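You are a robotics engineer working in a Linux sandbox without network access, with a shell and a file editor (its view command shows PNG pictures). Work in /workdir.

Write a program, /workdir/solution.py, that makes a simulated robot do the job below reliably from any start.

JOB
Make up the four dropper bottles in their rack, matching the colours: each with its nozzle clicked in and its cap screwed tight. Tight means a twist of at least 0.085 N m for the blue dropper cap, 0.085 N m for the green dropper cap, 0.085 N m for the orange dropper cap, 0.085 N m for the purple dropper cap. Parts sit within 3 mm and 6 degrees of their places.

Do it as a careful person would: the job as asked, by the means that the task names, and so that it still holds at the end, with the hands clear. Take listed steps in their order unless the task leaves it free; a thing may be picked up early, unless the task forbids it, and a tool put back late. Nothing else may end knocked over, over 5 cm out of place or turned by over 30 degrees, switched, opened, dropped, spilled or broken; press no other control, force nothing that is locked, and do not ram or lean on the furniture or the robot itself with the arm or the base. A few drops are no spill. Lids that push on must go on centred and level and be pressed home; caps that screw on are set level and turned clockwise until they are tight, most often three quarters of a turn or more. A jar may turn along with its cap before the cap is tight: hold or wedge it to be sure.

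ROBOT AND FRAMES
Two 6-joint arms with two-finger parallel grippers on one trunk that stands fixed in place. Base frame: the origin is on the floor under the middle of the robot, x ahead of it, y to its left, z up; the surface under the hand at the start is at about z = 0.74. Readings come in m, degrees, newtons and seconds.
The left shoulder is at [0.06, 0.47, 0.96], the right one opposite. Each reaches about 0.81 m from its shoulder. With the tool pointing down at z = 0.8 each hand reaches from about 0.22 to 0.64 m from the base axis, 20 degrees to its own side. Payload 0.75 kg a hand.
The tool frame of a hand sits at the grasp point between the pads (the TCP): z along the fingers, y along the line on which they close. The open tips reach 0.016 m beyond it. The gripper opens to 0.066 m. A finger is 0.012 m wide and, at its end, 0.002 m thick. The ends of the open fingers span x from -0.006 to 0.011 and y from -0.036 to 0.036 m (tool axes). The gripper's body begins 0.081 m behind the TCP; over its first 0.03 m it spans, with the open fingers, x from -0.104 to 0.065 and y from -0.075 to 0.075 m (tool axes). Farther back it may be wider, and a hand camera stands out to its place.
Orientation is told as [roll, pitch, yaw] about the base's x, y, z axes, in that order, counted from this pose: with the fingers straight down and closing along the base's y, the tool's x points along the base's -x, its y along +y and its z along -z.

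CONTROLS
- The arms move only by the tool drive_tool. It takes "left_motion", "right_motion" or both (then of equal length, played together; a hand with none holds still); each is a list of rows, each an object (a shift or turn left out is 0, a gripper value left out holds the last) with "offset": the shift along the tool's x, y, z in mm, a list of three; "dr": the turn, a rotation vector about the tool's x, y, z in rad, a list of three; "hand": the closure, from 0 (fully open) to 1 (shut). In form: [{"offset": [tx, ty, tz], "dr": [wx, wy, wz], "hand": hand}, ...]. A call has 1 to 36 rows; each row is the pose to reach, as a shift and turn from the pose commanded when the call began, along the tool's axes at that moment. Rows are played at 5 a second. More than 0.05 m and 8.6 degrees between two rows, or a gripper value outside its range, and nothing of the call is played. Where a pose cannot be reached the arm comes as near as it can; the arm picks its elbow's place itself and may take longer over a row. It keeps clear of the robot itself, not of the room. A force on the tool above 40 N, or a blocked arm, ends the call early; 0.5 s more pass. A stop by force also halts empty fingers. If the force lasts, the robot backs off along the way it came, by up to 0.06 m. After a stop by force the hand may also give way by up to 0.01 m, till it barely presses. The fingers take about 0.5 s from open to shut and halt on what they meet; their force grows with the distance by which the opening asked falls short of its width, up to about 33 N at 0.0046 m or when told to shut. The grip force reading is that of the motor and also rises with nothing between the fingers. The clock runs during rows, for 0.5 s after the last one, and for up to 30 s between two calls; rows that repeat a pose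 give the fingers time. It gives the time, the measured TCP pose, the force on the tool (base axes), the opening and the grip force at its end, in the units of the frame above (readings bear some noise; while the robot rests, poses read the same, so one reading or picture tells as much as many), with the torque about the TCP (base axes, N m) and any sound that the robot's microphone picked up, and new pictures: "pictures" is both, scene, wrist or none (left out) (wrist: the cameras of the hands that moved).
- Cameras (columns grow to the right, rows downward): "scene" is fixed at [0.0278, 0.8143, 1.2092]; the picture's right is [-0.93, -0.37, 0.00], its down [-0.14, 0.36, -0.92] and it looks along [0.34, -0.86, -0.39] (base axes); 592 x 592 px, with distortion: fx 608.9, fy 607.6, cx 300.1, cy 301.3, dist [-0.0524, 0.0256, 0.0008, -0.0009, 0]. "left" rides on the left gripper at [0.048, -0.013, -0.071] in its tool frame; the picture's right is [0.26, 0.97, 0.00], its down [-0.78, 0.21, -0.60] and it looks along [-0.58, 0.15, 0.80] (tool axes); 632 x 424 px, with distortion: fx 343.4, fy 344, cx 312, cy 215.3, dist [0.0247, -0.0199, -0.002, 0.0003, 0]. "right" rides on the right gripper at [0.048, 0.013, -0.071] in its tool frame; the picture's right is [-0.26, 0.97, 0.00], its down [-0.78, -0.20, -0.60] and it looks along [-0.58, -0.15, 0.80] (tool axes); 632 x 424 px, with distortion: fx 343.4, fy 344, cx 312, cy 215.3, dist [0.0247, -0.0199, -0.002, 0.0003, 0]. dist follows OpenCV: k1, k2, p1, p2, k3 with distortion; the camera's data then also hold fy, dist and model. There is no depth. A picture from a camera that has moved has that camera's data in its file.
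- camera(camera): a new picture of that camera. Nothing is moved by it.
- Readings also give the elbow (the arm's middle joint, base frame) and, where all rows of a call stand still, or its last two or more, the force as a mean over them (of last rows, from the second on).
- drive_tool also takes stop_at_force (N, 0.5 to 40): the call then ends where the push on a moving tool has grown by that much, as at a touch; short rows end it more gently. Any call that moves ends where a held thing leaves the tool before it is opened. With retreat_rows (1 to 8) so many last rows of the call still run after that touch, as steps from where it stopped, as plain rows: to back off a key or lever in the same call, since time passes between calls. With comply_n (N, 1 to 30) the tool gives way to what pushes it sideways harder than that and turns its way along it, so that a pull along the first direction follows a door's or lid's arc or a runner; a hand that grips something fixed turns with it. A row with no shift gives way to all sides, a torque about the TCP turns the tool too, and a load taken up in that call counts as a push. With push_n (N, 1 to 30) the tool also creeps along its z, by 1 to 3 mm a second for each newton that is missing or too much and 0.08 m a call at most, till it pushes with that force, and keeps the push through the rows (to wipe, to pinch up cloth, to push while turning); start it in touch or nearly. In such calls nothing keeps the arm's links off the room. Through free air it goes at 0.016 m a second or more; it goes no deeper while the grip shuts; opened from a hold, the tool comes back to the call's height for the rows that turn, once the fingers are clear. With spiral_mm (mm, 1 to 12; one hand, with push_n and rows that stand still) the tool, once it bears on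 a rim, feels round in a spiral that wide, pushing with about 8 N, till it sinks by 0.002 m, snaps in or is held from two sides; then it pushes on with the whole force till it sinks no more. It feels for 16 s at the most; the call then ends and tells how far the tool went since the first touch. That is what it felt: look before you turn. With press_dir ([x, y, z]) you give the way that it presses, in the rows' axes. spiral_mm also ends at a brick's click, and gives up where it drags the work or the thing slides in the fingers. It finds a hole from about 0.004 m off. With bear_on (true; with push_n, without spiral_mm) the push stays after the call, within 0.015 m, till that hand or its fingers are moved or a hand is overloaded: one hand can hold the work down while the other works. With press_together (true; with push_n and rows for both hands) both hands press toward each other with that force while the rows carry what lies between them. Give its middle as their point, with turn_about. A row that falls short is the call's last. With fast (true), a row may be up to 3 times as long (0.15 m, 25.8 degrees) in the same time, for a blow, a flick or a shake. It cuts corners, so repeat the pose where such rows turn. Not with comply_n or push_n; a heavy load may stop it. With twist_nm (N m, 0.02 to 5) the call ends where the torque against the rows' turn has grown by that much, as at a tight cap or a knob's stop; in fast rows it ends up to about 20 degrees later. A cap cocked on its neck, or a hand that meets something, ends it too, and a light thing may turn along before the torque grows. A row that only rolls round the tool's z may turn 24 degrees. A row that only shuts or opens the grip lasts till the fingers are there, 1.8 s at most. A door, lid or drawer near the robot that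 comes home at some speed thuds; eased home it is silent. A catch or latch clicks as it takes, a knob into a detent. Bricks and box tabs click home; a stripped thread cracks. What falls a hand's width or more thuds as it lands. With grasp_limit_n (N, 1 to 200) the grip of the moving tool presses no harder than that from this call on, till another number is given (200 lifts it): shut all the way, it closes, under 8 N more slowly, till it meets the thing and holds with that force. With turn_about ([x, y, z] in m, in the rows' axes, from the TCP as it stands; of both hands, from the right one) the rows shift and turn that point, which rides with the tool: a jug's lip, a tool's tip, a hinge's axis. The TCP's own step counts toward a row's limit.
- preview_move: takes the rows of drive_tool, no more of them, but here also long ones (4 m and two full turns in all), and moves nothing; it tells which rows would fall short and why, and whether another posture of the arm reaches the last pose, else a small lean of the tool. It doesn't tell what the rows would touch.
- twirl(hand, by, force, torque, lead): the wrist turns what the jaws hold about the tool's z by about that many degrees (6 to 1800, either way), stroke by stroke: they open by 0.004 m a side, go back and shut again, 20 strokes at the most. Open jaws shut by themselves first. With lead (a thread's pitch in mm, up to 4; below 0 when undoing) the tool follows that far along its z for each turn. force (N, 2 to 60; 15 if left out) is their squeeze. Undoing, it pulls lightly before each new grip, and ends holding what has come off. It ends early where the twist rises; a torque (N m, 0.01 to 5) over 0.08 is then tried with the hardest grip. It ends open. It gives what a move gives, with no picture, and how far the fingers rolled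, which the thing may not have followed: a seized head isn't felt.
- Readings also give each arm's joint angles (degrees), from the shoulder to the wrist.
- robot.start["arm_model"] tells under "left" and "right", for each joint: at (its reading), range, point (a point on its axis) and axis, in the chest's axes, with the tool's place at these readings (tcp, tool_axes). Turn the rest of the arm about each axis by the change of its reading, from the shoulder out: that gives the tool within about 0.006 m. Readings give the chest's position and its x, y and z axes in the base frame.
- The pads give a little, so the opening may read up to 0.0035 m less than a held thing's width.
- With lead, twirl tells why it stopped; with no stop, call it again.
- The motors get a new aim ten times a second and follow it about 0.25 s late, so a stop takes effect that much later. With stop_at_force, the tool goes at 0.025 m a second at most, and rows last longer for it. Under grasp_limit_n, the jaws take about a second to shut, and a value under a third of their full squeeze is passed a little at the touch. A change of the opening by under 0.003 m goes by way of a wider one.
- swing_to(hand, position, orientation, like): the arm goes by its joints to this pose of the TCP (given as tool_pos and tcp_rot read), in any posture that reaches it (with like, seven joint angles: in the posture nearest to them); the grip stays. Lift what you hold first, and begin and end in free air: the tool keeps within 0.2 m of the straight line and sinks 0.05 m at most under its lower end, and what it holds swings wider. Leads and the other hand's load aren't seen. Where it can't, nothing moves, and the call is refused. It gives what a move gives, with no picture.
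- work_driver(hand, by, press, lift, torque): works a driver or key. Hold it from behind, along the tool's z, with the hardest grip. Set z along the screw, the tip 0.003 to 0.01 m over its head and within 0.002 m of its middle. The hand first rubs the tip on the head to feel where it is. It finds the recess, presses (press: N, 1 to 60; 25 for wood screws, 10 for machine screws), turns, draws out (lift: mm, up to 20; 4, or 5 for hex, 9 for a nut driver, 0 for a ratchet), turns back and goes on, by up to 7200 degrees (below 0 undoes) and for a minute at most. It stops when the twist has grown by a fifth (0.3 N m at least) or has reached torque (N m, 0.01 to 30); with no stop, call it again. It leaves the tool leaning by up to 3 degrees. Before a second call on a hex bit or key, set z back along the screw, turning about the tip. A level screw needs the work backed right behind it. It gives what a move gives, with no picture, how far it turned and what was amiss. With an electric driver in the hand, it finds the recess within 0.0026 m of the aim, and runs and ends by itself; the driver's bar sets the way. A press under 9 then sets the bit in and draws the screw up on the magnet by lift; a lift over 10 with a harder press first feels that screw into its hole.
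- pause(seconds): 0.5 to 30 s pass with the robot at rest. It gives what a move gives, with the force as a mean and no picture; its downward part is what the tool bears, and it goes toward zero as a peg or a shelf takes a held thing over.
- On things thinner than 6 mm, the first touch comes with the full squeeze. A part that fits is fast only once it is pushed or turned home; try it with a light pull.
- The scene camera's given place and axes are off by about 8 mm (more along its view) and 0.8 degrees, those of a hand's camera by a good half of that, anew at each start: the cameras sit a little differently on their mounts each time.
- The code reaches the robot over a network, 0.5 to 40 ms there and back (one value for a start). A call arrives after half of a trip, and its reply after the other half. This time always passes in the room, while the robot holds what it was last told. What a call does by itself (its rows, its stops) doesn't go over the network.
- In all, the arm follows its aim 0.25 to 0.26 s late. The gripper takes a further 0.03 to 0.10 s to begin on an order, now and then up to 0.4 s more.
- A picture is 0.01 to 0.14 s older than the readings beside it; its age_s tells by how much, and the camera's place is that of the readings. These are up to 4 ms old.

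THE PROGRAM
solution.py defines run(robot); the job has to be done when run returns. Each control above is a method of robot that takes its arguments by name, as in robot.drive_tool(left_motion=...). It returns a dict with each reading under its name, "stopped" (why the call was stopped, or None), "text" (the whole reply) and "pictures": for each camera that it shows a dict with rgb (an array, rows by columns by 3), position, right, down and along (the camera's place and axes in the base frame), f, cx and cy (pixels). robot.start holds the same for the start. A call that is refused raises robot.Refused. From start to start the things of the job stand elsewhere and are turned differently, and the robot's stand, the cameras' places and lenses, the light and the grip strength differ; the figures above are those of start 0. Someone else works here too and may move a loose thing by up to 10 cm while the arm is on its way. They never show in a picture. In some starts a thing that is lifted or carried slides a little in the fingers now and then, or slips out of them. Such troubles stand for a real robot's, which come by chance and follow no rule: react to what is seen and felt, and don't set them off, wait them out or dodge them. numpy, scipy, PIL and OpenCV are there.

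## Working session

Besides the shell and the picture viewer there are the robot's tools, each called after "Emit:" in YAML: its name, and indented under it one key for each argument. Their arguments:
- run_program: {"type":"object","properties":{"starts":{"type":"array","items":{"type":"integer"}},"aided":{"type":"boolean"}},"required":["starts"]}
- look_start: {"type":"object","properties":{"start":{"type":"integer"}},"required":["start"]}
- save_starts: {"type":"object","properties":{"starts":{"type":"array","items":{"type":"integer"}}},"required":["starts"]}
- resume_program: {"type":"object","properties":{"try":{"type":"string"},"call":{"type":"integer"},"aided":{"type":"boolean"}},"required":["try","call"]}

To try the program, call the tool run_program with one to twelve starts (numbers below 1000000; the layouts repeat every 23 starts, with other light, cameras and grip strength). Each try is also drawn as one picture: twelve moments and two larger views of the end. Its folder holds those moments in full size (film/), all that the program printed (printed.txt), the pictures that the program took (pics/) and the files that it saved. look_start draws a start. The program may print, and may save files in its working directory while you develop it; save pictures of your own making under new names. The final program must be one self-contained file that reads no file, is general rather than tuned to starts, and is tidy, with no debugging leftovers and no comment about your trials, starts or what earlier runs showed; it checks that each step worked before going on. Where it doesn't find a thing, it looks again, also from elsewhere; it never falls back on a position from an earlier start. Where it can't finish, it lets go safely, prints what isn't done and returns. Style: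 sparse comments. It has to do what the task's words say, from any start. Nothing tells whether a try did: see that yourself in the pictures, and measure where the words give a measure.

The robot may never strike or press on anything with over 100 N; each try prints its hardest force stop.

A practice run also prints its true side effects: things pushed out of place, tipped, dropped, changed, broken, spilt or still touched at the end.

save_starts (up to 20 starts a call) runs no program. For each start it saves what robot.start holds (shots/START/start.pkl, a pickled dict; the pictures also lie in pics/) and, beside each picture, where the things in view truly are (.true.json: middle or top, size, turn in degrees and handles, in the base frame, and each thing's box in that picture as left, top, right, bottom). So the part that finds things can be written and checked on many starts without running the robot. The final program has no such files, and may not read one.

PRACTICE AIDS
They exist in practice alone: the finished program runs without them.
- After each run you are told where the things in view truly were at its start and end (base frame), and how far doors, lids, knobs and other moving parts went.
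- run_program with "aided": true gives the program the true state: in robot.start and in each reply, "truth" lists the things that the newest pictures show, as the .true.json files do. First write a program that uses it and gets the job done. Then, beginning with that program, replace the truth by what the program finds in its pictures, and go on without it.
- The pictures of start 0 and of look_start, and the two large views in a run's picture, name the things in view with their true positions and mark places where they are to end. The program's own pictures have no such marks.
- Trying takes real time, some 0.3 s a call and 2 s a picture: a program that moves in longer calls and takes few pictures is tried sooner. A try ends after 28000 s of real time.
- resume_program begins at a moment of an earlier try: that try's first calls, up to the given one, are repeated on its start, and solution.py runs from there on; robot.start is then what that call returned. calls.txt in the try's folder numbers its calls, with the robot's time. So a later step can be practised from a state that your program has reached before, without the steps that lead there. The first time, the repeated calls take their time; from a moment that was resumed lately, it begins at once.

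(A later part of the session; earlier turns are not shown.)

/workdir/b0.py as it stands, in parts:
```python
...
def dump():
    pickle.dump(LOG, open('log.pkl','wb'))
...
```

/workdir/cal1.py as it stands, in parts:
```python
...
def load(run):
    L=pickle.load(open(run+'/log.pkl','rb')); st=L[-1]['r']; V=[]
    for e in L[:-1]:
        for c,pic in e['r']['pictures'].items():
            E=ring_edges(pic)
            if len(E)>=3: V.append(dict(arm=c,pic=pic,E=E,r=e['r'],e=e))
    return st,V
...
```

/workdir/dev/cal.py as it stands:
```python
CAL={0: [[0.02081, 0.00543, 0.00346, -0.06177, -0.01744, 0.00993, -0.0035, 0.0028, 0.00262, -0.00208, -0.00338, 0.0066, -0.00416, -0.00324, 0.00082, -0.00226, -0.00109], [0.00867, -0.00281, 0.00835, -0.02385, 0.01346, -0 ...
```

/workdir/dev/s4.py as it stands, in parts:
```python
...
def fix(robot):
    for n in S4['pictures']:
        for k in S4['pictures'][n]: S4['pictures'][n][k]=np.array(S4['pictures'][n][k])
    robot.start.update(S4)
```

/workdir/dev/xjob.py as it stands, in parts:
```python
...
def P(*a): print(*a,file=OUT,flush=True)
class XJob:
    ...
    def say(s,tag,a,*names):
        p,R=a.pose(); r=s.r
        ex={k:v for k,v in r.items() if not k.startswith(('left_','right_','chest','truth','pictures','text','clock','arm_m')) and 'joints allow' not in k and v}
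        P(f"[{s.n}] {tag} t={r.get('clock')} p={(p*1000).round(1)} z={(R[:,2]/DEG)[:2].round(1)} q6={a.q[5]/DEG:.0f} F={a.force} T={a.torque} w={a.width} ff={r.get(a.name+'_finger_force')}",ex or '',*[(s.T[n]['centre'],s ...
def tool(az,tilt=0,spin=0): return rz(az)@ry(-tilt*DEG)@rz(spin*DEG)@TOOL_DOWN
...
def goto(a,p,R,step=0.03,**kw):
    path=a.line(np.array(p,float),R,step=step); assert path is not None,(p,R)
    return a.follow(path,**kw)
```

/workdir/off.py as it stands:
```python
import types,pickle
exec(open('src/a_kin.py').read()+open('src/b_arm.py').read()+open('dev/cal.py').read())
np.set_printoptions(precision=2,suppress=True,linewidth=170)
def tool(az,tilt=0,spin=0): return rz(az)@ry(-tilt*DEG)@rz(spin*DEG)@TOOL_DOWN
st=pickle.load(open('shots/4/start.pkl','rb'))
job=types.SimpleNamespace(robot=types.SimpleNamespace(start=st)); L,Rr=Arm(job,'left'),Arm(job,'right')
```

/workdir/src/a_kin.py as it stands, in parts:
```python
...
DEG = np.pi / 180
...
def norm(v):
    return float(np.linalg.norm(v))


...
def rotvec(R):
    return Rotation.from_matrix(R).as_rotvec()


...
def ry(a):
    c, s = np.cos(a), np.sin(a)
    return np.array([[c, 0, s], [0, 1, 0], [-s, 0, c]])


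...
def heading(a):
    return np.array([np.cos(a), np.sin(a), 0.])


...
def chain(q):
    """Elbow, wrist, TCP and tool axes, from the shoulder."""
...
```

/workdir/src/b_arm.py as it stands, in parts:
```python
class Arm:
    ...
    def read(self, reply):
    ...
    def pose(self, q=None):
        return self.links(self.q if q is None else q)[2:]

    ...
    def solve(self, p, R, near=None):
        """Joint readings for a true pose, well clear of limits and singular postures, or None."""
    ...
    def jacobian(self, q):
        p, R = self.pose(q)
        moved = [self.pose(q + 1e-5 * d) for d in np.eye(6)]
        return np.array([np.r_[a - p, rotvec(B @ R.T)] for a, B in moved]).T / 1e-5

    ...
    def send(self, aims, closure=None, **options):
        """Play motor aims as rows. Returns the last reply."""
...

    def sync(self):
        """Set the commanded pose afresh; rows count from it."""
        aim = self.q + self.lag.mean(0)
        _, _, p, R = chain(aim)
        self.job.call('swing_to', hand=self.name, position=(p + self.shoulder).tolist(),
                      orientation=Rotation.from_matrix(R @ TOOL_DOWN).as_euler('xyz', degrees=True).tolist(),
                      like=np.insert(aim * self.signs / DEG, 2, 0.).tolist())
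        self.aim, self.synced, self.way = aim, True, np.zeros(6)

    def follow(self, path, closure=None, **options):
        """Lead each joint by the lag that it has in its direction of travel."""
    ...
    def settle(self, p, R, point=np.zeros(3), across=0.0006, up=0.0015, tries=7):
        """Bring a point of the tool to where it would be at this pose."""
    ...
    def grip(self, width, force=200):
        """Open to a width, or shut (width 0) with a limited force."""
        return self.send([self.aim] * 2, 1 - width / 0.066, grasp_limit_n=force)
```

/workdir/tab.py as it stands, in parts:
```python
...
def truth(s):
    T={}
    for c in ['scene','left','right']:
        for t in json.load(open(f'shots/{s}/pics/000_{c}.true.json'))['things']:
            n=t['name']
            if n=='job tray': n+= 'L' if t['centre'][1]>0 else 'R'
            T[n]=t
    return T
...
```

View /workdir/v/p.png

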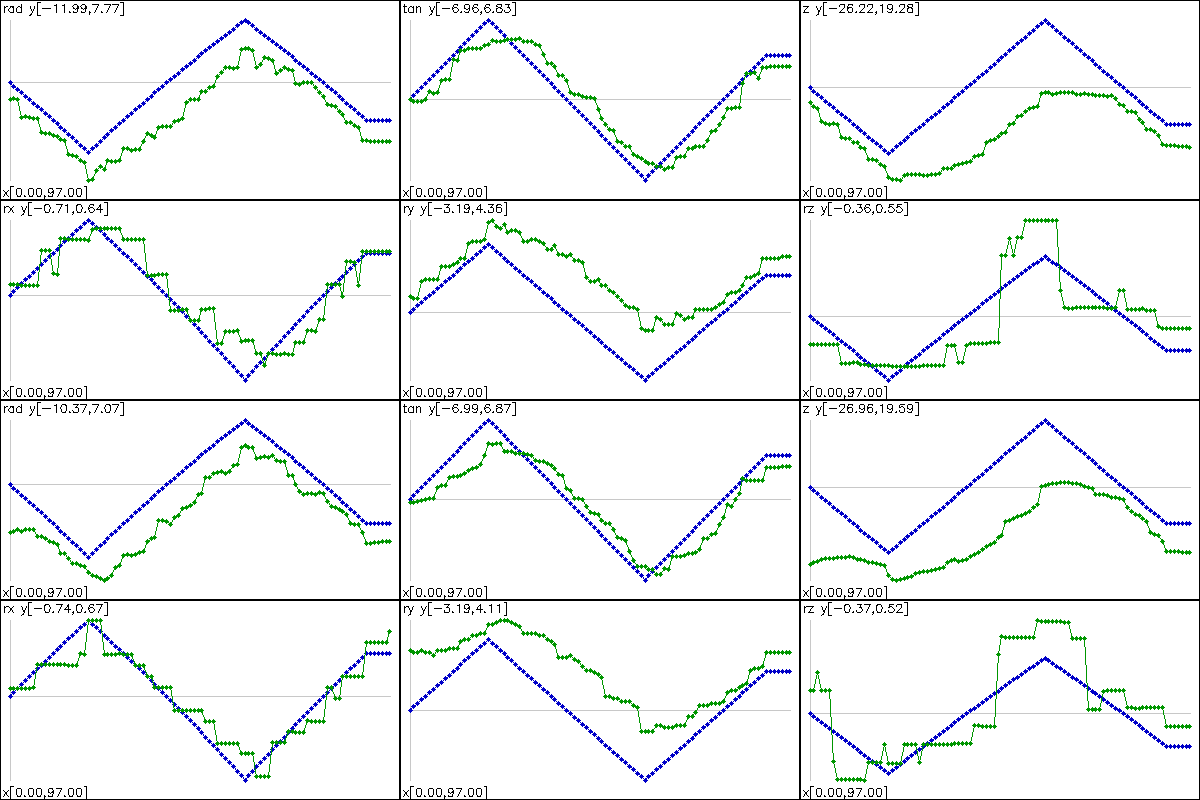

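```bash
cd /workdir; cat dev/e5.py dev/s4.py; tail -32 runs/008_start4/out.txt | cut -c1-250; tail -5 runs/008_start4/calls.txt | cut -c1-150
```

```text
def run(robot):
    P(list(robot.start.keys()))
    try: P(len(open('/workdir/b0.py').read()))
    except Exception as e: P(e)
    fix(robot); J=XJob(robot,CAL[4]); L=J.arms[0]; L.closure=1
    names=('green cap','green bottle')
    L.aim=L.q+L.lag.mean(0)
    for k in range(2):
        L.grip(.036); J.say('open',L,*names)
        L.send([L.aim-[0,0,0,0,0,240*DEG]]); J.say('back',L,*names)
        if k==0:
            p,R=L.pose(); L.sync(); L.settle(np.array([.4635,.081,.829]),R); J.say('set',L,*names)
        L.grip(0,200); J.say('grip',L,*names)
        dq=L.jacobian(L.q)[:3].T@[0,0,-1.]/L.STIFFNESS
        L.send([L.aim+dq*(12 if k==0 else 25)]); J.say('press',L,*names)
        for i in range(12):
            L.send([L.aim+[0,0,0,0,0,20*DEG]]*3); J.say('twist %.2f'%((L.aim-L.q)[5]/DEG),L,*names)
        L.send([L.aim-dq*(12 if k==0 else 25)])
    L.grip(.05); p,R=L.pose(); goto(L,p+[0,0,.05],R,pictures='wrist'); J.say('up',L,*names)
S4={'arm_model': {'left': {'at': [51.43, 13.69, 0.0, 76.96, 0.12, 90.28, 51.2], 'range': [[-175.0, 175.0], [-104.0, 70.0], [0.0, 0.0], [2.0, 178.0], [-175.0, 175.0], [-105.0, 126.0], [-175.0, 175.0]], 'point': [[0.06, 0.47, -0.048], [0.06, 0.47, 0.0], [0.06, 0.47, 0.0], [0.1404, 0.3692, 0.2774], [0.265, 0.2129, 0.2751], [0.3274, 0.1347, 0.2739], [0.3261, 0.1359, 0.1692]], 'axis': [[0.0, 0.0, -1.0], [0.7818, 0.6235, 0.0], [0.0, 0.0, 0.0], [0.7818, 0.6235, 0.0], [-0.6235, 0.7818, 0.0114], [0.7818, 0.6235, -0.0022], [0.0119, -0.0114, 0.9999]], 'slides': [False, False, False, False, False, False, False], 'tcp': [0.3251, 0.137, 0.0742], 'tool_axes': [[-0.9999, 0.0031, 0.0111], [0.0033, 0.9999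, 0.0114], [-0.0111, 0.0114, -0.9999]]}, 'right': {'at': [60.76, 17.8, 0.0, 62.53, 0.01, 100.57, 60.48], 'range': [[-175.0, 175.0], [-104.0, 70.0], [0.0, 0.0], [2.0, 178.0], [-175.0, 175.0], [-105.0, 126.0], [-175.0, 175.0]], 'point': [[0.06, -0.47, -0.0481], [0.06, -0.47, 0.0], [0.06, -0.47, 0.0], [0.1325, -0.3405, 0.2674], [0.2288, -0.1685, 0.3011], [0.2769, -0.0824, 0.3179], [0.2761, -0.0839, 0.2131]], 'axis': [[0.0, 0.0, 1.0], [-0.8726, 0.4884, 0.0], [0.0, 0.0, 0.0], [-0.8726, 0.4884, 0.0], [0.4815, 0.8602, 0.1681], [-0.8726, 0.4884, 0.0002], [-0.0078, -0.0135, -0.9999]], 'slides': [False, False, False, False, False, False, False], 'tcp': [0.2754, -0.0851, 0.1181], 'tool_axes': [[-1.0, -0.0041, 0.007], [-0.0042, 0.9999, -0.0135], [-0.007, -0.0135, -0.9999]]}}, 'pictures': {'left': {'position': [0.2773, 0.1235, 1.1053], 'right': [-0.2527, 0.9674, 0.0134], 'down': [0.7829, 0.1963, 0.5904], 'along': [0.5686, 0.1596, -0.807]}, 'right': {'position': [0.2281, -0.0724, 1.1489], 'right': [0.2521, 0.9675, -0.015], 'down': [0.7804, -0.1941, 0.5944], 'along': [0.5722, -0.1616, -0.8041]}}}
def fix(robot):
    for n in S4['pictures']:
        for k in S4['pictures'][n]: S4['pictures'][n][k]=np.array(S4['pictures'][n][k])
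    robot.start.update(S4)
[70] press t=67.7 p=[461.5  80.3 830.2] z=[ 7.8 -7.8] q6=2 F=[-3.9  2.  22.7] T=[-0.12 -0.35 -0.02] w=0.0133 ff=18.8  ([0.462, 0.081, 0.819], 77.0, 3) ([0.464, 0.08, 0.78], -37.0, 3)
[71] press t=68.5 p=[461.5  80.4 830. ] z=[ 7.8 -7.8] q6=2 F=[ 6.6 -6.9 28.4] T=[0.22 0.27 0.06] w=0.0133 ff=19.0  ([0.462, 0.081, 0.819], 78.0, 3) ([0.464, 0.08, 0.78], -37.0, 3)
[73] relax t=70.1 p=[461.6  80.4 830.7] z=[ 7.9 -7.7] q6=2 F=[-1.4  2.2 -2.2] T=[-0.21 -0.08  0.04] w=0.0133 ff=18.3  ([0.462, 0.081, 0.819], 78.0, 3) ([0.464, 0.08, 0.781], -37.0, 3)
[74] open t=71.2 p=[461.9  80.8 830.8] z=[ 8.  -7.5] q6=2 F=[-2.8  3.1 -1.7] T=[-0.27 -0.17  0.04] w=0.0403 ff=0.0  ([0.465, 0.079, 0.819], 78.0, 1) ([0.465, 0.079, 0.78], -36.0, 0)
[75] up t=72.2 p=[461.6  80.4 885.7] z=[ 7.8 -7.5] q6=2 F=[ 1.8 -1.4 -5.3] T=[-0.09 -0.26 -0.04] w=0.0403 ff=0.1  ([0.465, 0.079, 0.819], 78.0, 1) ([0.465, 0.079, 0.78], -36.0, 0)
[85] hover [-0.77  0.6   0.97] t=80.7 p=[365.8  80.4 788. ] z=[ 0.5 -0.4] q6=2 F=[ 2.  -3.3  2.4] T=[0.25 0.17 0.04] w=0.0452 ff=0.1  ([0.365, 0.081, 0.758], 152.0, 0)
[86] down t=82.0 p=[366.8  78.3 766.9] z=[ 0.3 -0.5] q6=2 F=[-4.   4.8  3.9] T=[ 0.31  0.12 -0.12] w=0.0452 ff=0.1 
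[93] at [-0.96  1.32 -0.52] t=87.2 p=[366.   79.7 764.5] z=[ 0.6 -0.8] q6=2 F=[ 6.1 -7.1 -5.3] T=[ 0.25  0.14 -0.01] w=0.0452 ff=0.0  ([0.365, 0.081, 0.758], 152.0, 0)
[94] grip t=89.0 p=[366.6  78.8 764.9] z=[ 0.7 -1. ] q6=2 F=[ 2.2 -3.   0.5] T=[-0.05 -0.17 -0.03] w=0.021 ff=18.3  ([0.366, 0.081, 0.758], 153.0, 0)
[95] lift t=90.2 p=[365.3  80.5 854.3] z=[ 0.3 -0.4] q6=1 F=[-0.7  1.4 -5.5] T=[-0.27 -0.2  -0.02] w=0.021 ff=18.6  ([0.365, 0.083, 0.848], 153.0, 1)
in hand [2.22 1.3  6.24]
[100] over [-0.04 -0.36  0.46] t=99.3 p=[464.3  82.7 857.8] z=[0.  0.2] q6=-118 F=[ 1.7 -2.3 -6.3] T=[-0.18 -0.27  0.01] w=0.021 ff=18.1  ([0.465, 0.08, 0.851], -80.0, 1) ([0.465, 0.079, 0.78], -36.0, 0)
[101] ins t=100.0 p=[463.5  82.2 852.2] z=[ 0.  -0.2] q6=-118 F=[ 2.3 -1.4  4.3] T=[ 0.27  0.14 -0.03] w=0.021 ff=17.7  ([0.464, 0.079, 0.845], -80.0, 1) ([0.465, 0.079, 0.78], -36.0, 0)
[102] ins t=100.7 p=[464.4  82.9 849.5] z=[0.1 0.2] q6=-118 F=[-8.7  7.4  1.2] T=[0.13 0.28 0.01] w=0.021 ff=18.0  ([0.465, 0.08, 0.843], -79.0, 1) ([0.465, 0.079, 0.78], -36.0, 0)
[103] ins t=101.5 p=[462.8  84.5 841. ] z=[-0.3  0.4] q6=-118 F=[ 3.2 -4.6  3.5] T=[0.27 0.13 0.02] w=0.021 ff=18.1  ([0.463, 0.082, 0.834], -80.0, 1) ([0.465, 0.079, 0.78], -36.0, 1)
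[104] ins t=102.2 p=[465.4  82.2 843.1] z=[-0.1  0. ] q6=-118 F=[-13.9  13.4   0.6] T=[-0.07 -0.27 -0.05] w=0.021 ff=18.2  ([0.466, 0.079, 0.836], -80.0, 1) ([0.465, 0.079, 0.78], -36.0, 0)
[105] ins t=102.9 p=[464.1  83.8 837.1] z=[-0.1  0.3] q6=-118 F=[ 13.3 -12.3  -0.6] T=[ 0.13  0.29 -0.01] w=0.021 ff=18.0  ([0.465, 0.081, 0.83], -79.0, 1) ([0.465, 0.079, 0.78], -36.0, 1)
[106] ins t=103.7 p=[464.5  83.6 832.6] z=[ 0.1 -0. ] q6=-118 F=[ 3.  -1.5  4.8] T=[0.18 0.21 0.01] w=0.021 ff=18.1  ([0.465, 0.081, 0.826], -80.0, 1) ([0.465, 0.079, 0.78], -36.0, 2)
[107] ins t=104.4 p=[465.   82.2 830.8] z=[ 0.1 -0. ] q6=-118 F=[-14.1  13.8   1.3] T=[-0.17 -0.15 -0.01] w=0.021 ff=18.1  ([0.466, 0.079, 0.824], -80.0, 1) ([0.466, 0.078, 0.78], -36.0, 1)
[108] ins t=105.1 p=[464.7  80.8 830.2] z=[ 0.4 -0.5] q6=-118 F=[ 9.5 -8.4 11. ] T=[ 0.02  0.09 -0.06] w=0.021 ff=18.5  ([0.465, 0.078, 0.824], -80.0, 0) ([0.466, 0.078, 0.78], -36.0, 0)
[110] twist t=107.2 p=[464.2  81.  830.2] z=[ 0.2 -0.4] q6=-98 F=[ 3.6 -2.7 10.4] T=[0.28 0.14 0.01] w=0.021 ff=17.5  ([0.464, 0.079, 0.824], -99.0, 1) ([0.464, 0.078, 0.78], -39.0, 1)
[111] twist t=108.5 p=[464.3  80.8 830. ] z=[ 0.3 -0.4] q6=-79 F=[-9.2  9.8  7.5] T=[-0.38 -0.18  0.04] w=0.021 ff=17.9  ([0.463, 0.079, 0.824], -119.0, 1) ([0.464, 0.079, 0.78], -40.0, 1)
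[112] twist t=109.8 p=[464.5  80.2 829.8] z=[ 0.4 -0.6] q6=-59 F=[ 1.5 -1.4  8.8] T=[0.23 0.09 0.01] w=0.021 ff=18.1  ([0.463, 0.08, 0.824], -139.0, 1) ([0.464, 0.079, 0.78], -41.0, 1)
[113] twist t=111.2 p=[464.2  79.9 829.9] z=[ 0.3 -0.5] q6=-39 F=[-8.5  8.3  6.2] T=[-0.34 -0.21  0.07] w=0.021 ff=17.7  ([0.463, 0.08, 0.824], -158.0, 2) ([0.464, 0.079, 0.78], -42.0, 2)
[114] twist t=112.5 p=[463.8  79.5 829.8] z=[ 0.2 -0.6] q6=-18 F=[-1.8  0.6  7.8] T=[-0.24 -0.11  0.02] w=0.021 ff=18.3  ([0.462, 0.081, 0.823], -179.0, 2) ([0.464, 0.079, 0.78], -42.0, 2)
[115] twist t=113.6 p=[463.2  79.3 829.6] z=[ 0.2 -0.5] q6=1 F=[-4.4  2.7  6.7] T=[-0.31 -0.2   0.07] w=0.021 ff=18.4  ([0.463, 0.081, 0.823], 161.0, 3) ([0.464, 0.079, 0.78], -43.0, 3)
[116] twist t=114.7 p=[462.6  79.6 829.3] z=[ 0.1 -0.4] q6=21 F=[-9.6  8.4  6.8] T=[-0.28 -0.25  0.06] w=0.021 ff=18.7  ([0.463, 0.082, 0.823], 142.0, 3) ([0.464, 0.08, 0.78], -44.0, 3)
[117] twist t=115.9 p=[462.7  79.6 829.1] z=[ 0.1 -0.4] q6=42 F=[ 5.7 -7.3  8.6] T=[0.28 0.05 0.01] w=0.021 ff=18.1  ([0.464, 0.083, 0.823], 121.0, 4) ([0.464, 0.08, 0.78], -46.0, 4)
[118] twist t=117.2 p=[462.8  79.5 829. ] z=[ 0.2 -0.5] q6=61 F=[-0.3 -1.   7.3] T=[ 0.02 -0.16  0.01] w=0.021 ff=18.1  ([0.465, 0.082, 0.823], 102.0, 3) ([0.465, 0.08, 0.78], -47.0, 3)
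[119] twist t=118.5 p=[462.6  79.7 828.9] z=[ 0.  -0.4] q6=82 F=[ 3.4 -4.1  8.9] T=[0.21 0.13 0.05] w=0.021 ff=18.2  ([0.466, 0.082, 0.823], 82.0, 3) ([0.465, 0.08, 0.78], -48.0, 3)
[120] twist t=119.8 p=[462.5  79.7 828.7] z=[-0.  -0.4] q6=102 F=[ 3.9 -4.2  9.8] T=[0.21 0.17 0.01] w=0.021 ff=17.9  ([0.467, 0.081, 0.823], 62.0, 3) ([0.465, 0.08, 0.78], -50.0, 3)
[121] twist t=121.0 p=[462.5  79.7 828.4] z=[ 0.1 -0.3] q6=122 F=[ 0.8 -1.   8.3] T=[ 0.   -0.2  -0.01] w=0.021 ff=18.1  ([0.467, 0.08, 0.822], 41.0, 3) ([0.465, 0.079, 0.78], -51.0, 3)
118 117.2 s drive_tool
119 118.5 s drive_tool
120 119.8 s drive_tool
121 121.0 s drive_tool
122 121.7 s drive_tool
```

```bash
cd /workdir; cat > dev/e8.py <<'EOF'
def preview(J,a,p,R):
    q=a.solve(np.array(p),R)
    if q is None: return 'noik'
    _,_,p0,R0=chain(a.aim); _,_,p1,R1=chain(q)
    r=J.robot.preview_move(**{a.name+'_motion':[{'offset':(R0.T@(p1-p0)*1000).tolist(),'dr':rotvec(R0.T@R1).tolist()}]})
    return r['text'][:260].replace('\n',' | ')
def run(robot):
    fix(robot); J=XJob(robot,CAL[4]); L,Rr=J.arms; L.closure=1
    names=('green cap','green bottle')
    L.aim=L.q+L.lag.mean(0); L.grip(.036); L.sync(); Rr.sync()
    c=np.array([.464,.079,0.])
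    goto(L,c+[-.03,.1,.98],L.pose()[1]) if goto(L,c+[0,0,.9],L.pose()[1]) else 0
    az=25*DEG; R=tool(az,68); g=c+[0,0,.785]-heading(az)*.006
    q=Rr.solve(g-heading(az)*.05+[0,0,.12],R); P(q/DEG); Rr.follow([q],closure=1-.045/.066); J.say('pre',Rr)
    goto(Rr,g-heading(az)*.04+[0,0,.03],R,step=.012,pictures='wrist'); J.say('pre',Rr)
    goto(Rr,g,R,step=.008); Rr.settle(g,R); J.say('at',Rr)
    Rr.grip(0); J.say('grip',Rr,*names)
    q=L.solve(c+[0,0.05,.95],tool(az+np.pi,0,180)); P(q/DEG); L.follow([q],pictures='both'); J.say('left',L)
    for tilt in (0,12,25):
      for sp in (-60,-40,-20,0,20,40,60):
        P(tilt,sp,preview(J,L,c+[0,0,.828],tool(az+np.pi+sp*DEG,tilt,180)))
    pickle.dump([(a.aim,a.way,a.lag,a.closure) for a in J.arms],open('st.pkl','wb'))
EOF
cat > mk.sh <<'EOF'
cat src/a_kin.py src/b_arm.py dev/cal.py dev/s4.py dev/xjob.py dev/$1.py > solution.py
EOF
sh mk.sh e8
```

```text
(no output)
```

Emit:
resume_program:
  try: "runs/008_start4"
  call: 122
  aided: true

```text
start 4: the program crashed; ended at 127 s after 6 calls; force stops 0; side effects: none; picture: runs/014_start4/film.png
truly, at the start (base frame, m): dropper rack middle [0.463, 0.049, 0.751], turned -90.0 degrees; blue dropper bottle middle [0.388, 0.194, 0.774], turned -1.0 degrees; green dropper bottle middle [0.545, 0.198, 0.774], turned 35.0 degrees; orange dropper bottle middle [0.446, 0.514, 0.774], turned 62.0 degrees; purple dropper bottle middle [0.307, 0.2, 0.774], turned -166.0 degrees; blue dropper nozzle middle [0.577, 0.024, 0.752], turned -136.0 degrees; blue dropper cap middle [0.462, -0.259, 0.762], turned 116.0 degrees; green dropper nozzle middle [0.34, -0.073, 0.752], turned 56.0 degrees; green dropper cap middle [0.365, 0.081, 0.758], turned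 152.0 degrees; orange dropper nozzle middle [0.597, 0.103, 0.752], turned 156.0 degrees; orange dropper cap middle [0.448, -0.116, 0.758], turned -164.0 degrees; purple dropper nozzle middle [0.6, -0.073, 0.752], turned -139.0 degrees; purple dropper cap middle [0.568, -0.248, 0.762], turned -69.0 degrees; job tray middle [0.475, 0.347, 0.746], turned -90.0 degrees; job tray middle [0.485, -0.277, 0.748], turned -74.0 degrees
truly, at the end (base frame, m): dropper rack middle [0.463, 0.049, 0.751], turned -90.0 degrees; blue dropper bottle middle [0.388, 0.194, 0.774], turned -1.0 degrees; green dropper bottle middle [0.464, 0.078, 0.78], turned -52.0 degrees; orange dropper bottle middle [0.446, 0.514, 0.774], turned 62.0 degrees; purple dropper bottle middle [0.307, 0.2, 0.774], turned -166.0 degrees; blue dropper nozzle middle [0.577, 0.024, 0.752], turned -136.0 degrees; blue dropper cap middle [0.462, -0.259, 0.762], turned 116.0 degrees; green dropper cap middle [0.464, 0.078, 0.822], turned 41.0 degrees; orange dropper nozzle middle [0.597, 0.103, 0.752], turned 156.0 degrees; orange dropper cap middle [0.448, -0.116, 0.758], turned -164.0 degrees; purple dropper nozzle middle [0.6, -0.073, 0.752], turned -139.0 degrees; purple dropper cap middle [0.568, -0.248, 0.762], turned -69.0 degrees; job tray middle [0.475, 0.347, 0.746], turned -90.0 degrees; job tray middle [0.485, -0.277, 0.748], turned -74.0 degrees; leaflet middle [0.743, 0.065, 0.873], turned -89.0 degrees
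Traceback (most recent call last):
  File "solution.py", line 290, in run
    q=Rr.solve(g-heading(az)*.05+[0,0,.12],R); P(q/DEG); Rr.follow([q],closure=1-.045/.066); J.say('pre',Rr)
                                                         ~~~~~~~~~^^^^^^^^^^^^^^^^^^^^^^^^^
  File "solution.py", line 213, in follow
    reply = self.send(aims, closure, **options)
  File "solution.py", line 182, in send
    reply = self.job.call('drive_tool', **{self.name + '_motion': motion}, **options)
  File "solution.py", line 263, in call
    s.AQ.append([(a.aim.copy(),a.q.copy(),a.way.copy(),a.synced,a.lag.copy()) for a in s.arms]); r=getattr(s.robot,what)(**kw); s.n+=1
                                                                                                   ~~~~~~~~~~~~~~~~~~~~~^^^^^^
Refused: row 1 steps farther than a row can; nothing moved
```

```bash
cd /workdir; cut -c1-300 runs/014_start4/out.txt; ls runs/014_start4/pics | tail
```

```text
[ 66.84  40.34  84.46  82.4  -37.75 -62.07]
145_left.json
145_left.png
```

```bash
cd /workdir; python3 - <<'EOF'
s=open('src/b_arm.py').read()
s=s.replace('''    def sync(self):
        """Set the commanded pose afresh; rows count from it."""
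        aim = self.q + self.lag.mean(0)
''','''    def sync(self, q=None):
        """Set the commanded pose afresh; rows count from it."""
        aim = (self.q if q is None else q) + self.lag.mean(0)
''')
open('src/b_arm.py','w').write(s)
s=open('dev/e8.py').read()
s=s.replace("Rr.follow([q],closure=1-.045/.066)","Rr.sync(q); Rr.grip(.045)").replace("L.follow([q],pictures='both')","L.sync(q); L.send([L.aim],pictures='both')")
open('dev/e8.py','w').write(s)
EOF
sh mk.sh e8
```

```text
(no output)
```

Emit:
resume_program:
  try: "runs/008_start4"
  call: 122
  aided: true

```text
start 4: the program ran to its end; ended at 141 s after 28 calls; force stops 0; side effects: drop bottle green is still touched; picture: runs/015_start4/film.png
truly, at the start (base frame, m): dropper rack middle [0.463, 0.049, 0.751], turned -90.0 degrees; blue dropper bottle middle [0.388, 0.194, 0.774], turned -1.0 degrees; green dropper bottle middle [0.545, 0.198, 0.774], turned 35.0 degrees; orange dropper bottle middle [0.446, 0.514, 0.774], turned 62.0 degrees; purple dropper bottle middle [0.307, 0.2, 0.774], turned -166.0 degrees; blue dropper nozzle middle [0.577, 0.024, 0.752], turned -136.0 degrees; blue dropper cap middle [0.462, -0.259, 0.762], turned 116.0 degrees; green dropper nozzle middle [0.34, -0.073, 0.752], turned 56.0 degrees; green dropper cap middle [0.365, 0.081, 0.758], turned 152.0 degrees; orange dropper nozzle middle [0.597, 0.103, 0.752], turned 156.0 degrees; orange dropper cap middle [0.448, -0.116, 0.758], turned -164.0 degrees; purple dropper nozzle middle [0.6, -0.073, 0.752], turned -139.0 degrees; purple dropper cap middle [0.568, -0.248, 0.762], turned -69.0 degrees; job tray middle [0.475, 0.347, 0.746], turned -90.0 degrees; job tray middle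 [0.485, -0.277, 0.748], turned -74.0 degrees
truly, at the end (base frame, m): dropper rack middle [0.463, 0.049, 0.751], turned -90.0 degrees; blue dropper bottle middle [0.388, 0.194, 0.774], turned -1.0 degrees; green dropper bottle middle [0.465, 0.078, 0.78], turned -52.0 degrees; orange dropper bottle middle [0.446, 0.514, 0.774], turned 62.0 degrees; purple dropper bottle middle [0.307, 0.2, 0.774], turned -166.0 degrees; blue dropper nozzle middle [0.577, 0.024, 0.752], turned -136.0 degrees; blue dropper cap middle [0.462, -0.259, 0.762], turned 116.0 degrees; green dropper cap middle [0.465, 0.078, 0.822], turned 41.0 degrees; orange dropper nozzle middle [0.597, 0.103, 0.752], turned 156.0 degrees; purple dropper nozzle middle [0.6, -0.073, 0.752], turned -139.0 degrees; purple dropper cap middle [0.568, -0.248, 0.762], turned -69.0 degrees; job tray middle [0.475, 0.347, 0.746], turned -90.0 degrees; leaflet middle [0.743, 0.065, 0.873], turned -89.0 degrees; job tray middle [0.485, -0.277, 0.748], turned -74.0 degrees
```

```bash
cd /workdir; cut -c1-300 runs/015_start4/out.txt; ls runs/015_start4/pics | tail
```

```text
[ 66.84  40.34  84.46  82.4  -37.75 -62.07]
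[7] pre t=131.5 p=[413.6  53.4 908.9] z=[48.2 22.5] q6=-62 F=[-2.9 -8.2  2.7] T=[0.02 0.07 0.19] w=0.0449 ff=0.1 
[8] pre t=133.6 p=[421.3  58.1 813. ] z=[48.  22.3] q6=-49 F=[ -4.2 -10.2   5.8] T=[0.   0.28 0.1 ] w=0.0449 ff=0.1 
[9] at t=135.6 p=[458.4  76.5 783.6] z=[48.2 22.3] q6=-54 F=[ -6.7 -12.    6.7] T=[-0.01 -0.22 -0.17] w=0.0449 ff=0.0 
[10] grip t=136.7 p=[458.5  76.6 783. ] z=[48.1 22.4] q6=-54 F=[ -7.1 -10.6   6.5] T=[ 0.03 -0.12 -0.31] w=0.0286 ff=22.7  ([0.465, 0.078, 0.822], 41.0, 0) ([0.464, 0.078, 0.78], -52.0, 0)
[-39.99  37.12  55.33  -0.68  87.08 -63.51]
[12] left t=140.6 p=[464.5 130.5 954.6] z=[ 0.5 -0.4] q6=-63 F=[-13.3  10.7  -3.6] T=[-0.14 -0.12 -0.01] w=0.0358 ff=0.1 
0 -60 every row is in reach
0 -40 every row is in reach
0 -20 every row is in reach
0 0 every row is in reach
0 20 every row is in reach
0 40 every row is in reach
0 60 every row is in reach
12 -60 noik
12 -40 noik
12 -20 every row is in reach
12 0 every row is in reach
12 20 every row is in reach
12 40 every row is in reach
12 60 every row is in reach
25 -60 noik
25 -40 noik
25 -20 noik
25 0 every row is in reach
25 20 every row is in reach
25 40 every row is in reach
25 60 every row is in reach
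145_left.json
145_left.png
154_right.json
154_right.png
159_left.json
159_left.png
159_scene.json
159_scene.png
```

```bash
cd /workdir; python3 mont.py v/m.png 2 1 runs/015_start4/pics/159_scene.png runs/015_start4/pics/159_left.png runs/015_start4/pics/154_right.png $(ls runs/015_start4/film/* | tail -1)
```

```text
(no output)
```

View /workdir/v/m.png

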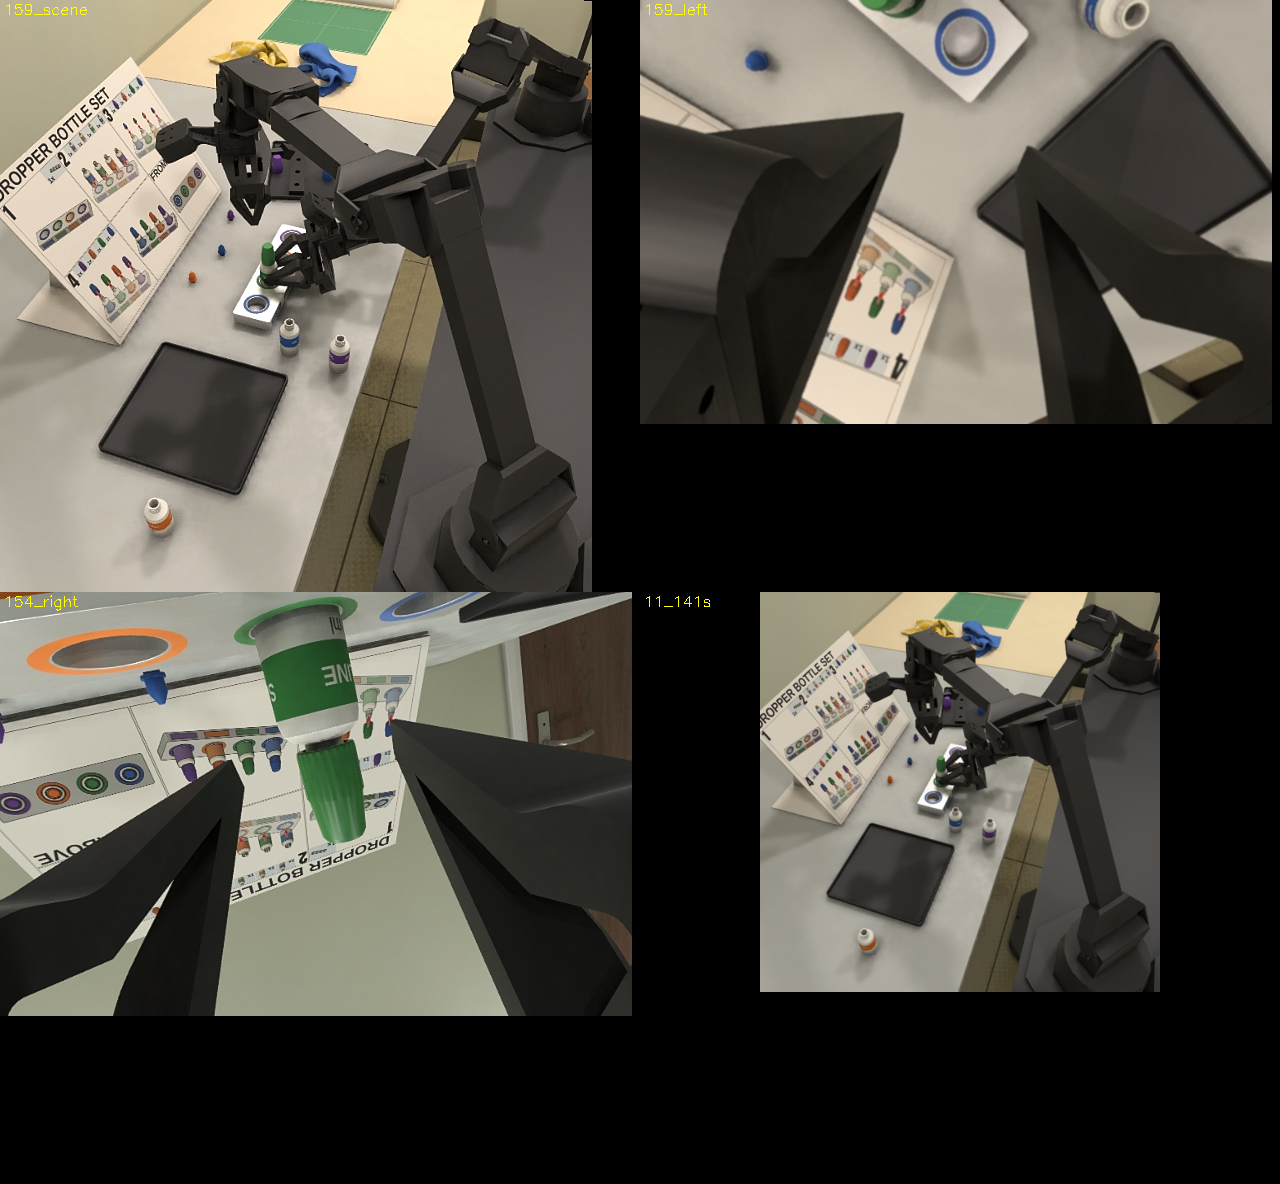

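```bash
cd /workdir; cat > src/c_hand.py <<'EOF'


def block(x0, x1, half_y, z0, z1, *more):
    return [(-1, 0, 0, -x0), (1, 0, 0, x1), (0, 1, 0, half_y), (0, 0, -1, -z0), (0, 0, 1, z1), *more]


class Hand:
    """The hand as convex pieces in tool axes, mirrored in y; each plane is (normal, offset)."""

    def __init__(self, width):
        h = width / 2
        finger = block(-.027, .027, h + .036, -.07, .016, (0, -1, 0, -h), (0, 1, .4, h + .0084),
                       (1, 0, .3, .0108), (-1, 0, .3, .0108))
        pieces = [finger, block(-.033, .028, .076, -.1, -.066), block(.028, .064, .027, -.092, -.066),
                  block(-.042, .022, .026, -.137, -.09), block(-.114, -.03, .024, -.136, -.094, (.4, 0, 1, -.1356)),
                  block(-.025, .025, .025, -.23, -.137)]
        self.starts = np.cumsum([0] + [len(p) for p in pieces[:-1]])
        planes = np.array(sum(pieces, []), float)
        self.planes = planes / np.linalg.norm(planes[:, :3], axis=1)[:, None]
        corners, skin = [], []
        for planes in np.split(self.planes, self.starts[1:]):
            trios = planes[np.array(list(itertools.combinations(range(len(planes)), 3)))]
            trios = trios[abs(np.linalg.det(trios[:, :, :3])) > 1e-6]
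            v = np.linalg.solve(trios[:, :, :3], trios[:, :, 3:])[:, :, 0]
            v = v[(v @ planes[:, :3].T - planes[:, 3]).max(1) < 1e-6]
            v = np.vstack([v, v * [1, -1, 1]])
            corners.append(v)
            on = abs(abs(v * [0, 1, 0]) @ planes[:, :3].T + (v * [1, 0, 1]) @ planes[:, :3].T - planes[:, 3]) < 1e-6
            for i, j in itertools.combinations(range(len(v)), 2):
                across = v[i, 1] * v[j, 1] < 0
                if (on[i] & on[j]).sum() >= 2 and (not across or len(planes) < 9 and abs(v[i] - v[j])[[0, 2]].max() < 1e-6):
                    skin.append(np.linspace(v[i], v[j], int(norm(v[i] - v[j]) / 0.012) + 2))
        self.corners = np.unique(np.vstack(corners).round(4), axis=0)
        self.skin = np.unique(np.vstack(skin).round(4), axis=0)

    def distance(self, p, R, points):
        local = (points - p) @ R
        local[:, 1] = abs(local[:, 1])
        return np.maximum.reduceat(local @ self.planes[:, :3].T - self.planes[:, 3], self.starts, axis=1).min(1)
EOF
cat > t2.py <<'EOF'
from off import *
exec(open('src/c_hand.py').read())
H,T=Hand(.03),Hand(.032); print(len(H.skin),len(H.corners))
def gap(p1,R1,p2,R2): return min(H.distance(p1,R1,p2+T.skin@R2.T).min(),T.distance(p2,R2,p1+H.skin@R1.T).min())
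sp=np.arange(0,181,15); print('spin (0: camera toward holder)',sp)
for tau,zh,back in((68,.785,.006),(72,.787,.008),(72,.79,.008),(75,.792,.008),(60,.778,.006)):
    R1=tool(0,tau); p1=np.array([-back,0,zh]); print(tau,zh,'table gap %.0f'%(((p1+H.corners@R1.T)[:,2].min()-.74)*1000))
    for lean in (0,10,20):
        print('   lean',lean,np.array([gap(p1,R1,np.array([0,0,.828]),ry(lean*DEG)@tool(s*DEG)) for s in sp]).round(3)*1000)
EOF
python3 t2.py
```

```text
444 70
spin (0: camera toward holder) [  0  15  30  45  60  75  90 105 120 135 150 165 180]
68 0.785 table gap 10
   lean 0 [ -9. -12. -12.  -7. -11. -17. -11. -12. -15. -11.  -5. -14. -13.]
   lean 10 [  3.  -1.  -1.   2.  -9. -10.  -9. -11. -11.  -3.   4.  -2.  -2.]
   lean 20 [10.  8.  7.  7.  1.  1.  5. -1. -1.  6.  7.  8. 10.]
72 0.787 table gap 7
   lean 0 [ -0.  -5.  -5.  -1. -10. -13. -11. -12. -14.  -4.  -1. -11. -12.]
   lean 10 [ 9.  8.  7.  7. -1. -2.  2. -3. -3.  5.  7.  4.  5.]
   lean 20 [11. 10.  8.  8.  8.  8.  9.  8.  8.  8.  8. 10. 11.]
72 0.79 table gap 10
   lean 0 [  1.  -4.  -4.  -1. -10. -11. -10. -12. -12.  -4.  -3. -11. -12.]
   lean 10 [ 8.  6.  5.  6. -1. -1.  2. -2. -2.  6.  5.  2.  2.]
   lean 20 [8. 7. 6. 7. 6. 6. 9. 6. 6. 7. 6. 7. 8.]
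75 0.792 table gap 7
   lean 0 [  6.   2.   2.   3.  -6.  -7.  -4.  -8.  -8.  -1.   0. -11. -10.]
   lean 10 [7. 5. 4. 5. 5. 4. 9. 3. 4. 5. 4. 5. 6.]
   lean 20 [7. 7. 6. 6. 6. 6. 9. 6. 6. 6. 6. 7. 7.]
60 0.778 table gap 16
   lean 0 [-15. -14. -17. -14. -14. -14. -13. -14. -14. -14. -13. -10.  -7.]
   lean 10 [-12. -13. -13. -11. -14. -14. -14. -14. -15. -14.  -5.  -3.  -2.]
   lean 20 [ -3.  -6.  -6.  -2. -11. -14. -14. -14. -14.  -7.   6.   6.   7.]
```

```bash
cd /workdir; cat tab.py | head -20; cat > t3.py <<'EOF'
from tab import truth
import numpy as np
for s in range(23):
    T=truth(s); r=T.get('dropper rack')
    if r is None: print(s,'none'); continue
    c=np.array(r['centre'][:2]); y=np.radians(r['yaw']); W=c+np.outer([-.087,-.029,.029,.087],[np.cos(y),np.sin(y)])
    dl=np.hypot(*(W-[.06,.47]).T); dr=np.hypot(*(W-[.06,-.47]).T)
    far=[]
    for n,t in T.items():
        if 'dropper' in n and 'rack' not in n:
            p=np.array(t['centre'][:2]); a,b=np.hypot(*(p-[.06,.47])),np.hypot(*(p-[.06,-.47]))
            far.append(min(a,b))
    print(s,c,r['yaw'],'L',dl.round(2),'R',dr.round(2),'n',len(far),'farthest part %.2f'%max(far))
EOF
python3 t3.py
```

```text
import json,glob,pickle,numpy as np
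def truth(s):
    T={}
    for c in ['scene','left','right']:
        for t in json.load(open(f'shots/{s}/pics/000_{c}.true.json'))['things']:
            n=t['name']
            if n=='job tray': n+= 'L' if t['centre'][1]>0 else 'R'
            T[n]=t
    return T
if __name__=='__main__':
  for s in range(30):
    T=truth(s)
    r=T.get('dropper rack'); l=T.get('leaflet',{'centre':None,'yaw':None})
    print(s,len(T),'rack',r['centre'],r['yaw'],r['size'],'leaf',l['centre'],l['yaw'], 'tilted',[(n,t['tilt'],t['centre'],t['size']) for n,t in T.items() if t['tilt']>0], [n for n in T if 'dropper' not in n and 'tray' not in n and n!='leaflet'])
  for kind in ['bottle','nozzle','cap']:
    P=np.array([t['centre'] for s in range(23) for n,t in truth(s).items() if n.endswith(kind)])
    print(kind,P.min(0),P.max(0),len(P), sorted(set(P[:,2])))
  import itertools
  for s in range(23):
    T=truth(s); it=[(n,np.array(t['centre'][:2])) for n,t in T.items() if n.split()[-1] in('bottle','nozzle','cap')]
0 [0.437 0.019] -90.0 L [0.52 0.57 0.61 0.66] R [0.69 0.64 0.59 0.55] n 12 farthest part 0.64
1 [0.416 0.095] 167.0 L [0.59 0.54 0.49 0.45] R [0.7  0.68 0.66 0.64] n 12 farthest part 0.68
2 [0.511 0.009] -126.0 L [0.64 0.64 0.65 0.67] R [0.74 0.69 0.63 0.57] n 12 farthest part 0.56
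3 [0.567 0.084] -62.0 L [0.56 0.61 0.66 0.72] R [0.78 0.76 0.74 0.73] n 11 farthest part 0.65
4 [0.463 0.049] -90.0 L [0.52 0.56 0.6  0.65] R [0.73 0.68 0.63 0.59] n 12 farthest part 0.68
5 [0.449 0.012] -158.0 L [0.63 0.61 0.59 0.58] R [0.7  0.64 0.59 0.55] n 12 farthest part 0.68
6 [ 0.431 -0.17 ] -177.0 L [0.78 0.75 0.73 0.7 ] R [0.55 0.5  0.45 0.41] n 12 farthest part 0.59
7 [0.414 0.062] -40.0 L [0.45 0.51 0.57 0.63] R [0.65 0.64 0.64 0.64] n 12 farthest part 0.67
8 [0.47  0.089] -100.0 L [0.52 0.54 0.58 0.61] R [0.77 0.72 0.67 0.62] n 12 farthest part 0.65
9 [0.297 0.122] 85.0 L [0.49 0.44 0.4  0.36] R [0.55 0.61 0.67 0.72] n 12 farthest part 0.63
10 [0.486 0.   ] -40.0 L [0.55 0.61 0.66 0.72] R [0.64 0.63 0.64 0.64] n 12 farthest part 0.64
11 [0.436 0.087] -95.0 L [0.48 0.52 0.56 0.6 ] R [0.75 0.7  0.65 0.6 ] n 12 farthest part 0.60
12 [0.314 0.247] -75.0 L [0.27 0.31 0.36 0.41] R [0.83 0.78 0.74 0.69] n 12 farthest part 0.64
13 [0.459 0.17 ] -98.0 L [0.46 0.49 0.51 0.55] R [0.83 0.78 0.73 0.68] n 12 farthest part 0.64
14 [0.435 0.141] 7.0 L [0.45 0.48 0.52 0.56] R [0.67 0.7  0.74 0.77] n 12 farthest part 0.64
15 [ 0.418 -0.004] 147.0 L [0.68 0.62 0.57 0.51] R [0.6  0.59 0.59 0.59] n 12 farthest part 0.68
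16 [0.501 0.058] -14.0 L [0.53 0.58 0.63 0.68] R [0.65 0.68 0.7  0.73] n 12 farthest part 0.65
17 [0.498 0.066] -93.0 L [0.54 0.58 0.61 0.65] R [0.76 0.72 0.67 0.62] n 12 farthest part 0.68
18 [0.436 0.094] -96.0 L [0.48 0.51 0.55 0.59] R [0.76 0.7  0.65 0.6 ] n 12 farthest part 0.64
19 [0.433 0.028] 58.0 L [0.61 0.59 0.57 0.56] R [0.54 0.59 0.65 0.71] n 12 farthest part 0.55
20 [ 0.494 -0.061] 178.0 L [0.75 0.71 0.67 0.63] R [0.66 0.62 0.58 0.54] n 12 farthest part 0.67
21 [ 0.46 -0.03] -84.0 L [0.57 0.62 0.66 0.72] R [0.66 0.61 0.58 0.54] n 12 farthest part 0.64
22 [0.416 0.002] -85.0 L [0.52 0.56 0.61 0.66] R [0.66 0.61 0.57 0.53] n 12 farthest part 0.66
```

```bash
cd /workdir; cat > t2.py <<'EOF'
from off import *
exec(open('src/c_hand.py').read())
H,T=Hand(.03),Hand(.032)
def gap(p1,R1,p2,R2): return min(H.distance(p1,R1,p2+T.skin@R2.T).min(),T.distance(p2,R2,p1+H.skin@R1.T).min())
sp=np.arange(70,181,10); print('rel az   ',sp)
for tau,zh,back in((70,.783,.008),(60,.778,.006),(50,.778,.006)):
    R1=tool(0,tau); p1=np.array([-back,0,zh]); print(tau,zh,'table gap %.0f'%(((p1+H.corners@R1.T)[:,2].min()-.74)*1000))
    for spin in (0,180):
      for lean in (15,25,35,50,65):
        print('  ',spin,lean,(np.array([gap(p1,R1,np.array([0,0,.826]),tool(s*DEG,lean,spin)) for s in sp])*1000).astype(int))
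EOF
python3 t2.py
```

```text
rel az    [ 70  80  90 100 110 120 130 140 150 160 170 180]
70 0.783 table gap 5
   0 15 [-13 -14 -14 -13 -10  -1   6   7   7   7  10  11]
   0 25 [-12 -12 -11  -8   0   7   6   6   7   7   9  11]
   0 35 [-12 -12  -7   0   7   9   6   6   7   8  10  12]
   0 50 [-10  -3   3   8   8   7   9   6   7   7   9  11]
   0 65 [-12 -13  -6   2   8   7   7   8   7   7  10  11]
   180 15 [-12 -12 -12 -11  -7   3   6   6   6   7  10  11]
   180 25 [-12 -12 -11  -4   4   7   6   6   7   7   9  11]
   180 35 [-15 -12  -2   3   7   9   6   6   7   8  10  12]
   180 50 [-7 -3  0  7  8  7  9  6  7  7  9 11]
   180 65 [-13 -12  -7   2   8   7   7   8   7   7  10  11]
60 0.778 table gap 16
   0 15 [-12 -15 -14 -16 -15 -12  -5   0   0   0   0   0]
   0 25 [-14 -15 -15 -12  -5   1   4   5   5   5   7   9]
   0 35 [-15 -14 -12  -2   5   7   5   4   5   6   7   9]
   0 50 [-11  -8  -4   2   5   6   7   6   4   5   8  10]
   0 65 [-15 -14 -11  -1   4   5   6   8   5   5   7   8]
   180 15 [-13 -15 -14 -16 -13  -7  -8  -9  -9 -10  -8  -6]
   180 25 [-14 -15 -15  -8  -1  -3  -4  -4  -3  -1   1   4]
   180 35 [-15 -11  -9   1   1   1   3   3   5   6   7   9]
   180 50 [-9 -7 -4  1  5  6  7  6  4  5  8 10]
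   180 65 [-16 -14 -11  -1   4   5   6   8   5   5   7   8]
50 0.778 table gap 23
   0 15 [-19 -17 -15 -16 -15 -14 -15 -13 -10  -9  -9  -7]
   0 25 [-17 -17 -16 -15 -12 -11  -7  -4  -2  -1   0   1]
   0 35 [-16 -13  -9  -4  -1   0   2   3   1   1   1   3]
   0 50 [-16 -16 -10  -6   0   0   1   2   2   1   2   4]
   0 65 [-15 -15 -16  -8  -1   0   1   2   2   2   1   4]
   180 15 [-19 -17 -15 -16 -15 -17 -17 -16 -14 -13 -12 -12]
   180 25 [-16 -15 -15 -12 -12 -17 -16 -17 -13 -12 -12 -12]
   180 35 [-15 -13 -12 -13 -13 -13 -12  -9  -8  -7  -5  -2]
   180 50 [-16 -16 -14  -7  -5  -3   0   2   2   1   2   4]
   180 65 [-16 -15 -16  -8  -1   0   1   2   2   2   1   4]
```

```bash
cd /workdir; cat > dev/e9.py <<'EOF'
def restore(J,f):
    for a,(aim,way,lag,cl) in zip(J.arms,pickle.load(open(f,'rb'))): a.aim,a.way,a.lag,a.closure,a.synced=aim,way,lag,cl,True
def run(robot):
    fix(robot); J=XJob(robot,CAL[4]); L,Rr=J.arms; restore(J,'/workdir/runs/015_start4/st.pkl')
    names=('green cap','green bottle')
    c=np.array([.4645,.078,.827]); T=lambda az:tool(az*DEG,35)
    L.sync(L.solve(c-T(-88)[:,2]*.08,T(-88)))
    goto(L,c,T(-88),step=.008); L.settle(c,T(-88)); J.say('at',L,*names)
    def log(tag):
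        t=J.T['green cap']; b=J.T['green bottle']; p,R=L.pose(); Jc=L.jacobian(L.q); lag=(L.aim-L.q)
        P(J.n,tag,'miss',((p-c)*1000).round(1),'Tz',L.torque[2],Rr.torque[2],'Fz',L.force[2],'lag',(lag/DEG).round(2),'w',L.width,J.r['left_finger_force'],'cap',t['yaw'],t['centre'][2],t['tilt'],'bot',b['yaw'],J.r.get('heard',''),J.r['stopped'] or '')
    for k in range(10):
        L.grip(0,200); log('grip')
        steps=1 if k<5 else 4
        for i in range(steps):
            a0=-88-40*i/steps
            L.follow([L.solve(c,T(a),L.q) for a in np.linspace(a0,a0-40/steps,9 if steps==1 else 4)[1:]],pictures='wrist' if i==steps-1 and k>4 else 'none'); log(' turn')
        L.grip(.032)
        L.follow([L.solve(c,T(a),L.q) for a in np.linspace(-128,-88,7)[1:]]); log('back')
    pickle.dump([(a.aim,a.way,a.lag,a.closure) for a in J.arms],open('st.pkl','wb'))
EOF
sh mk.sh e9; tail -2 runs/015_start4/calls.txt
```

```text
149 140.9 s preview_move
150 140.9 s preview_move
```

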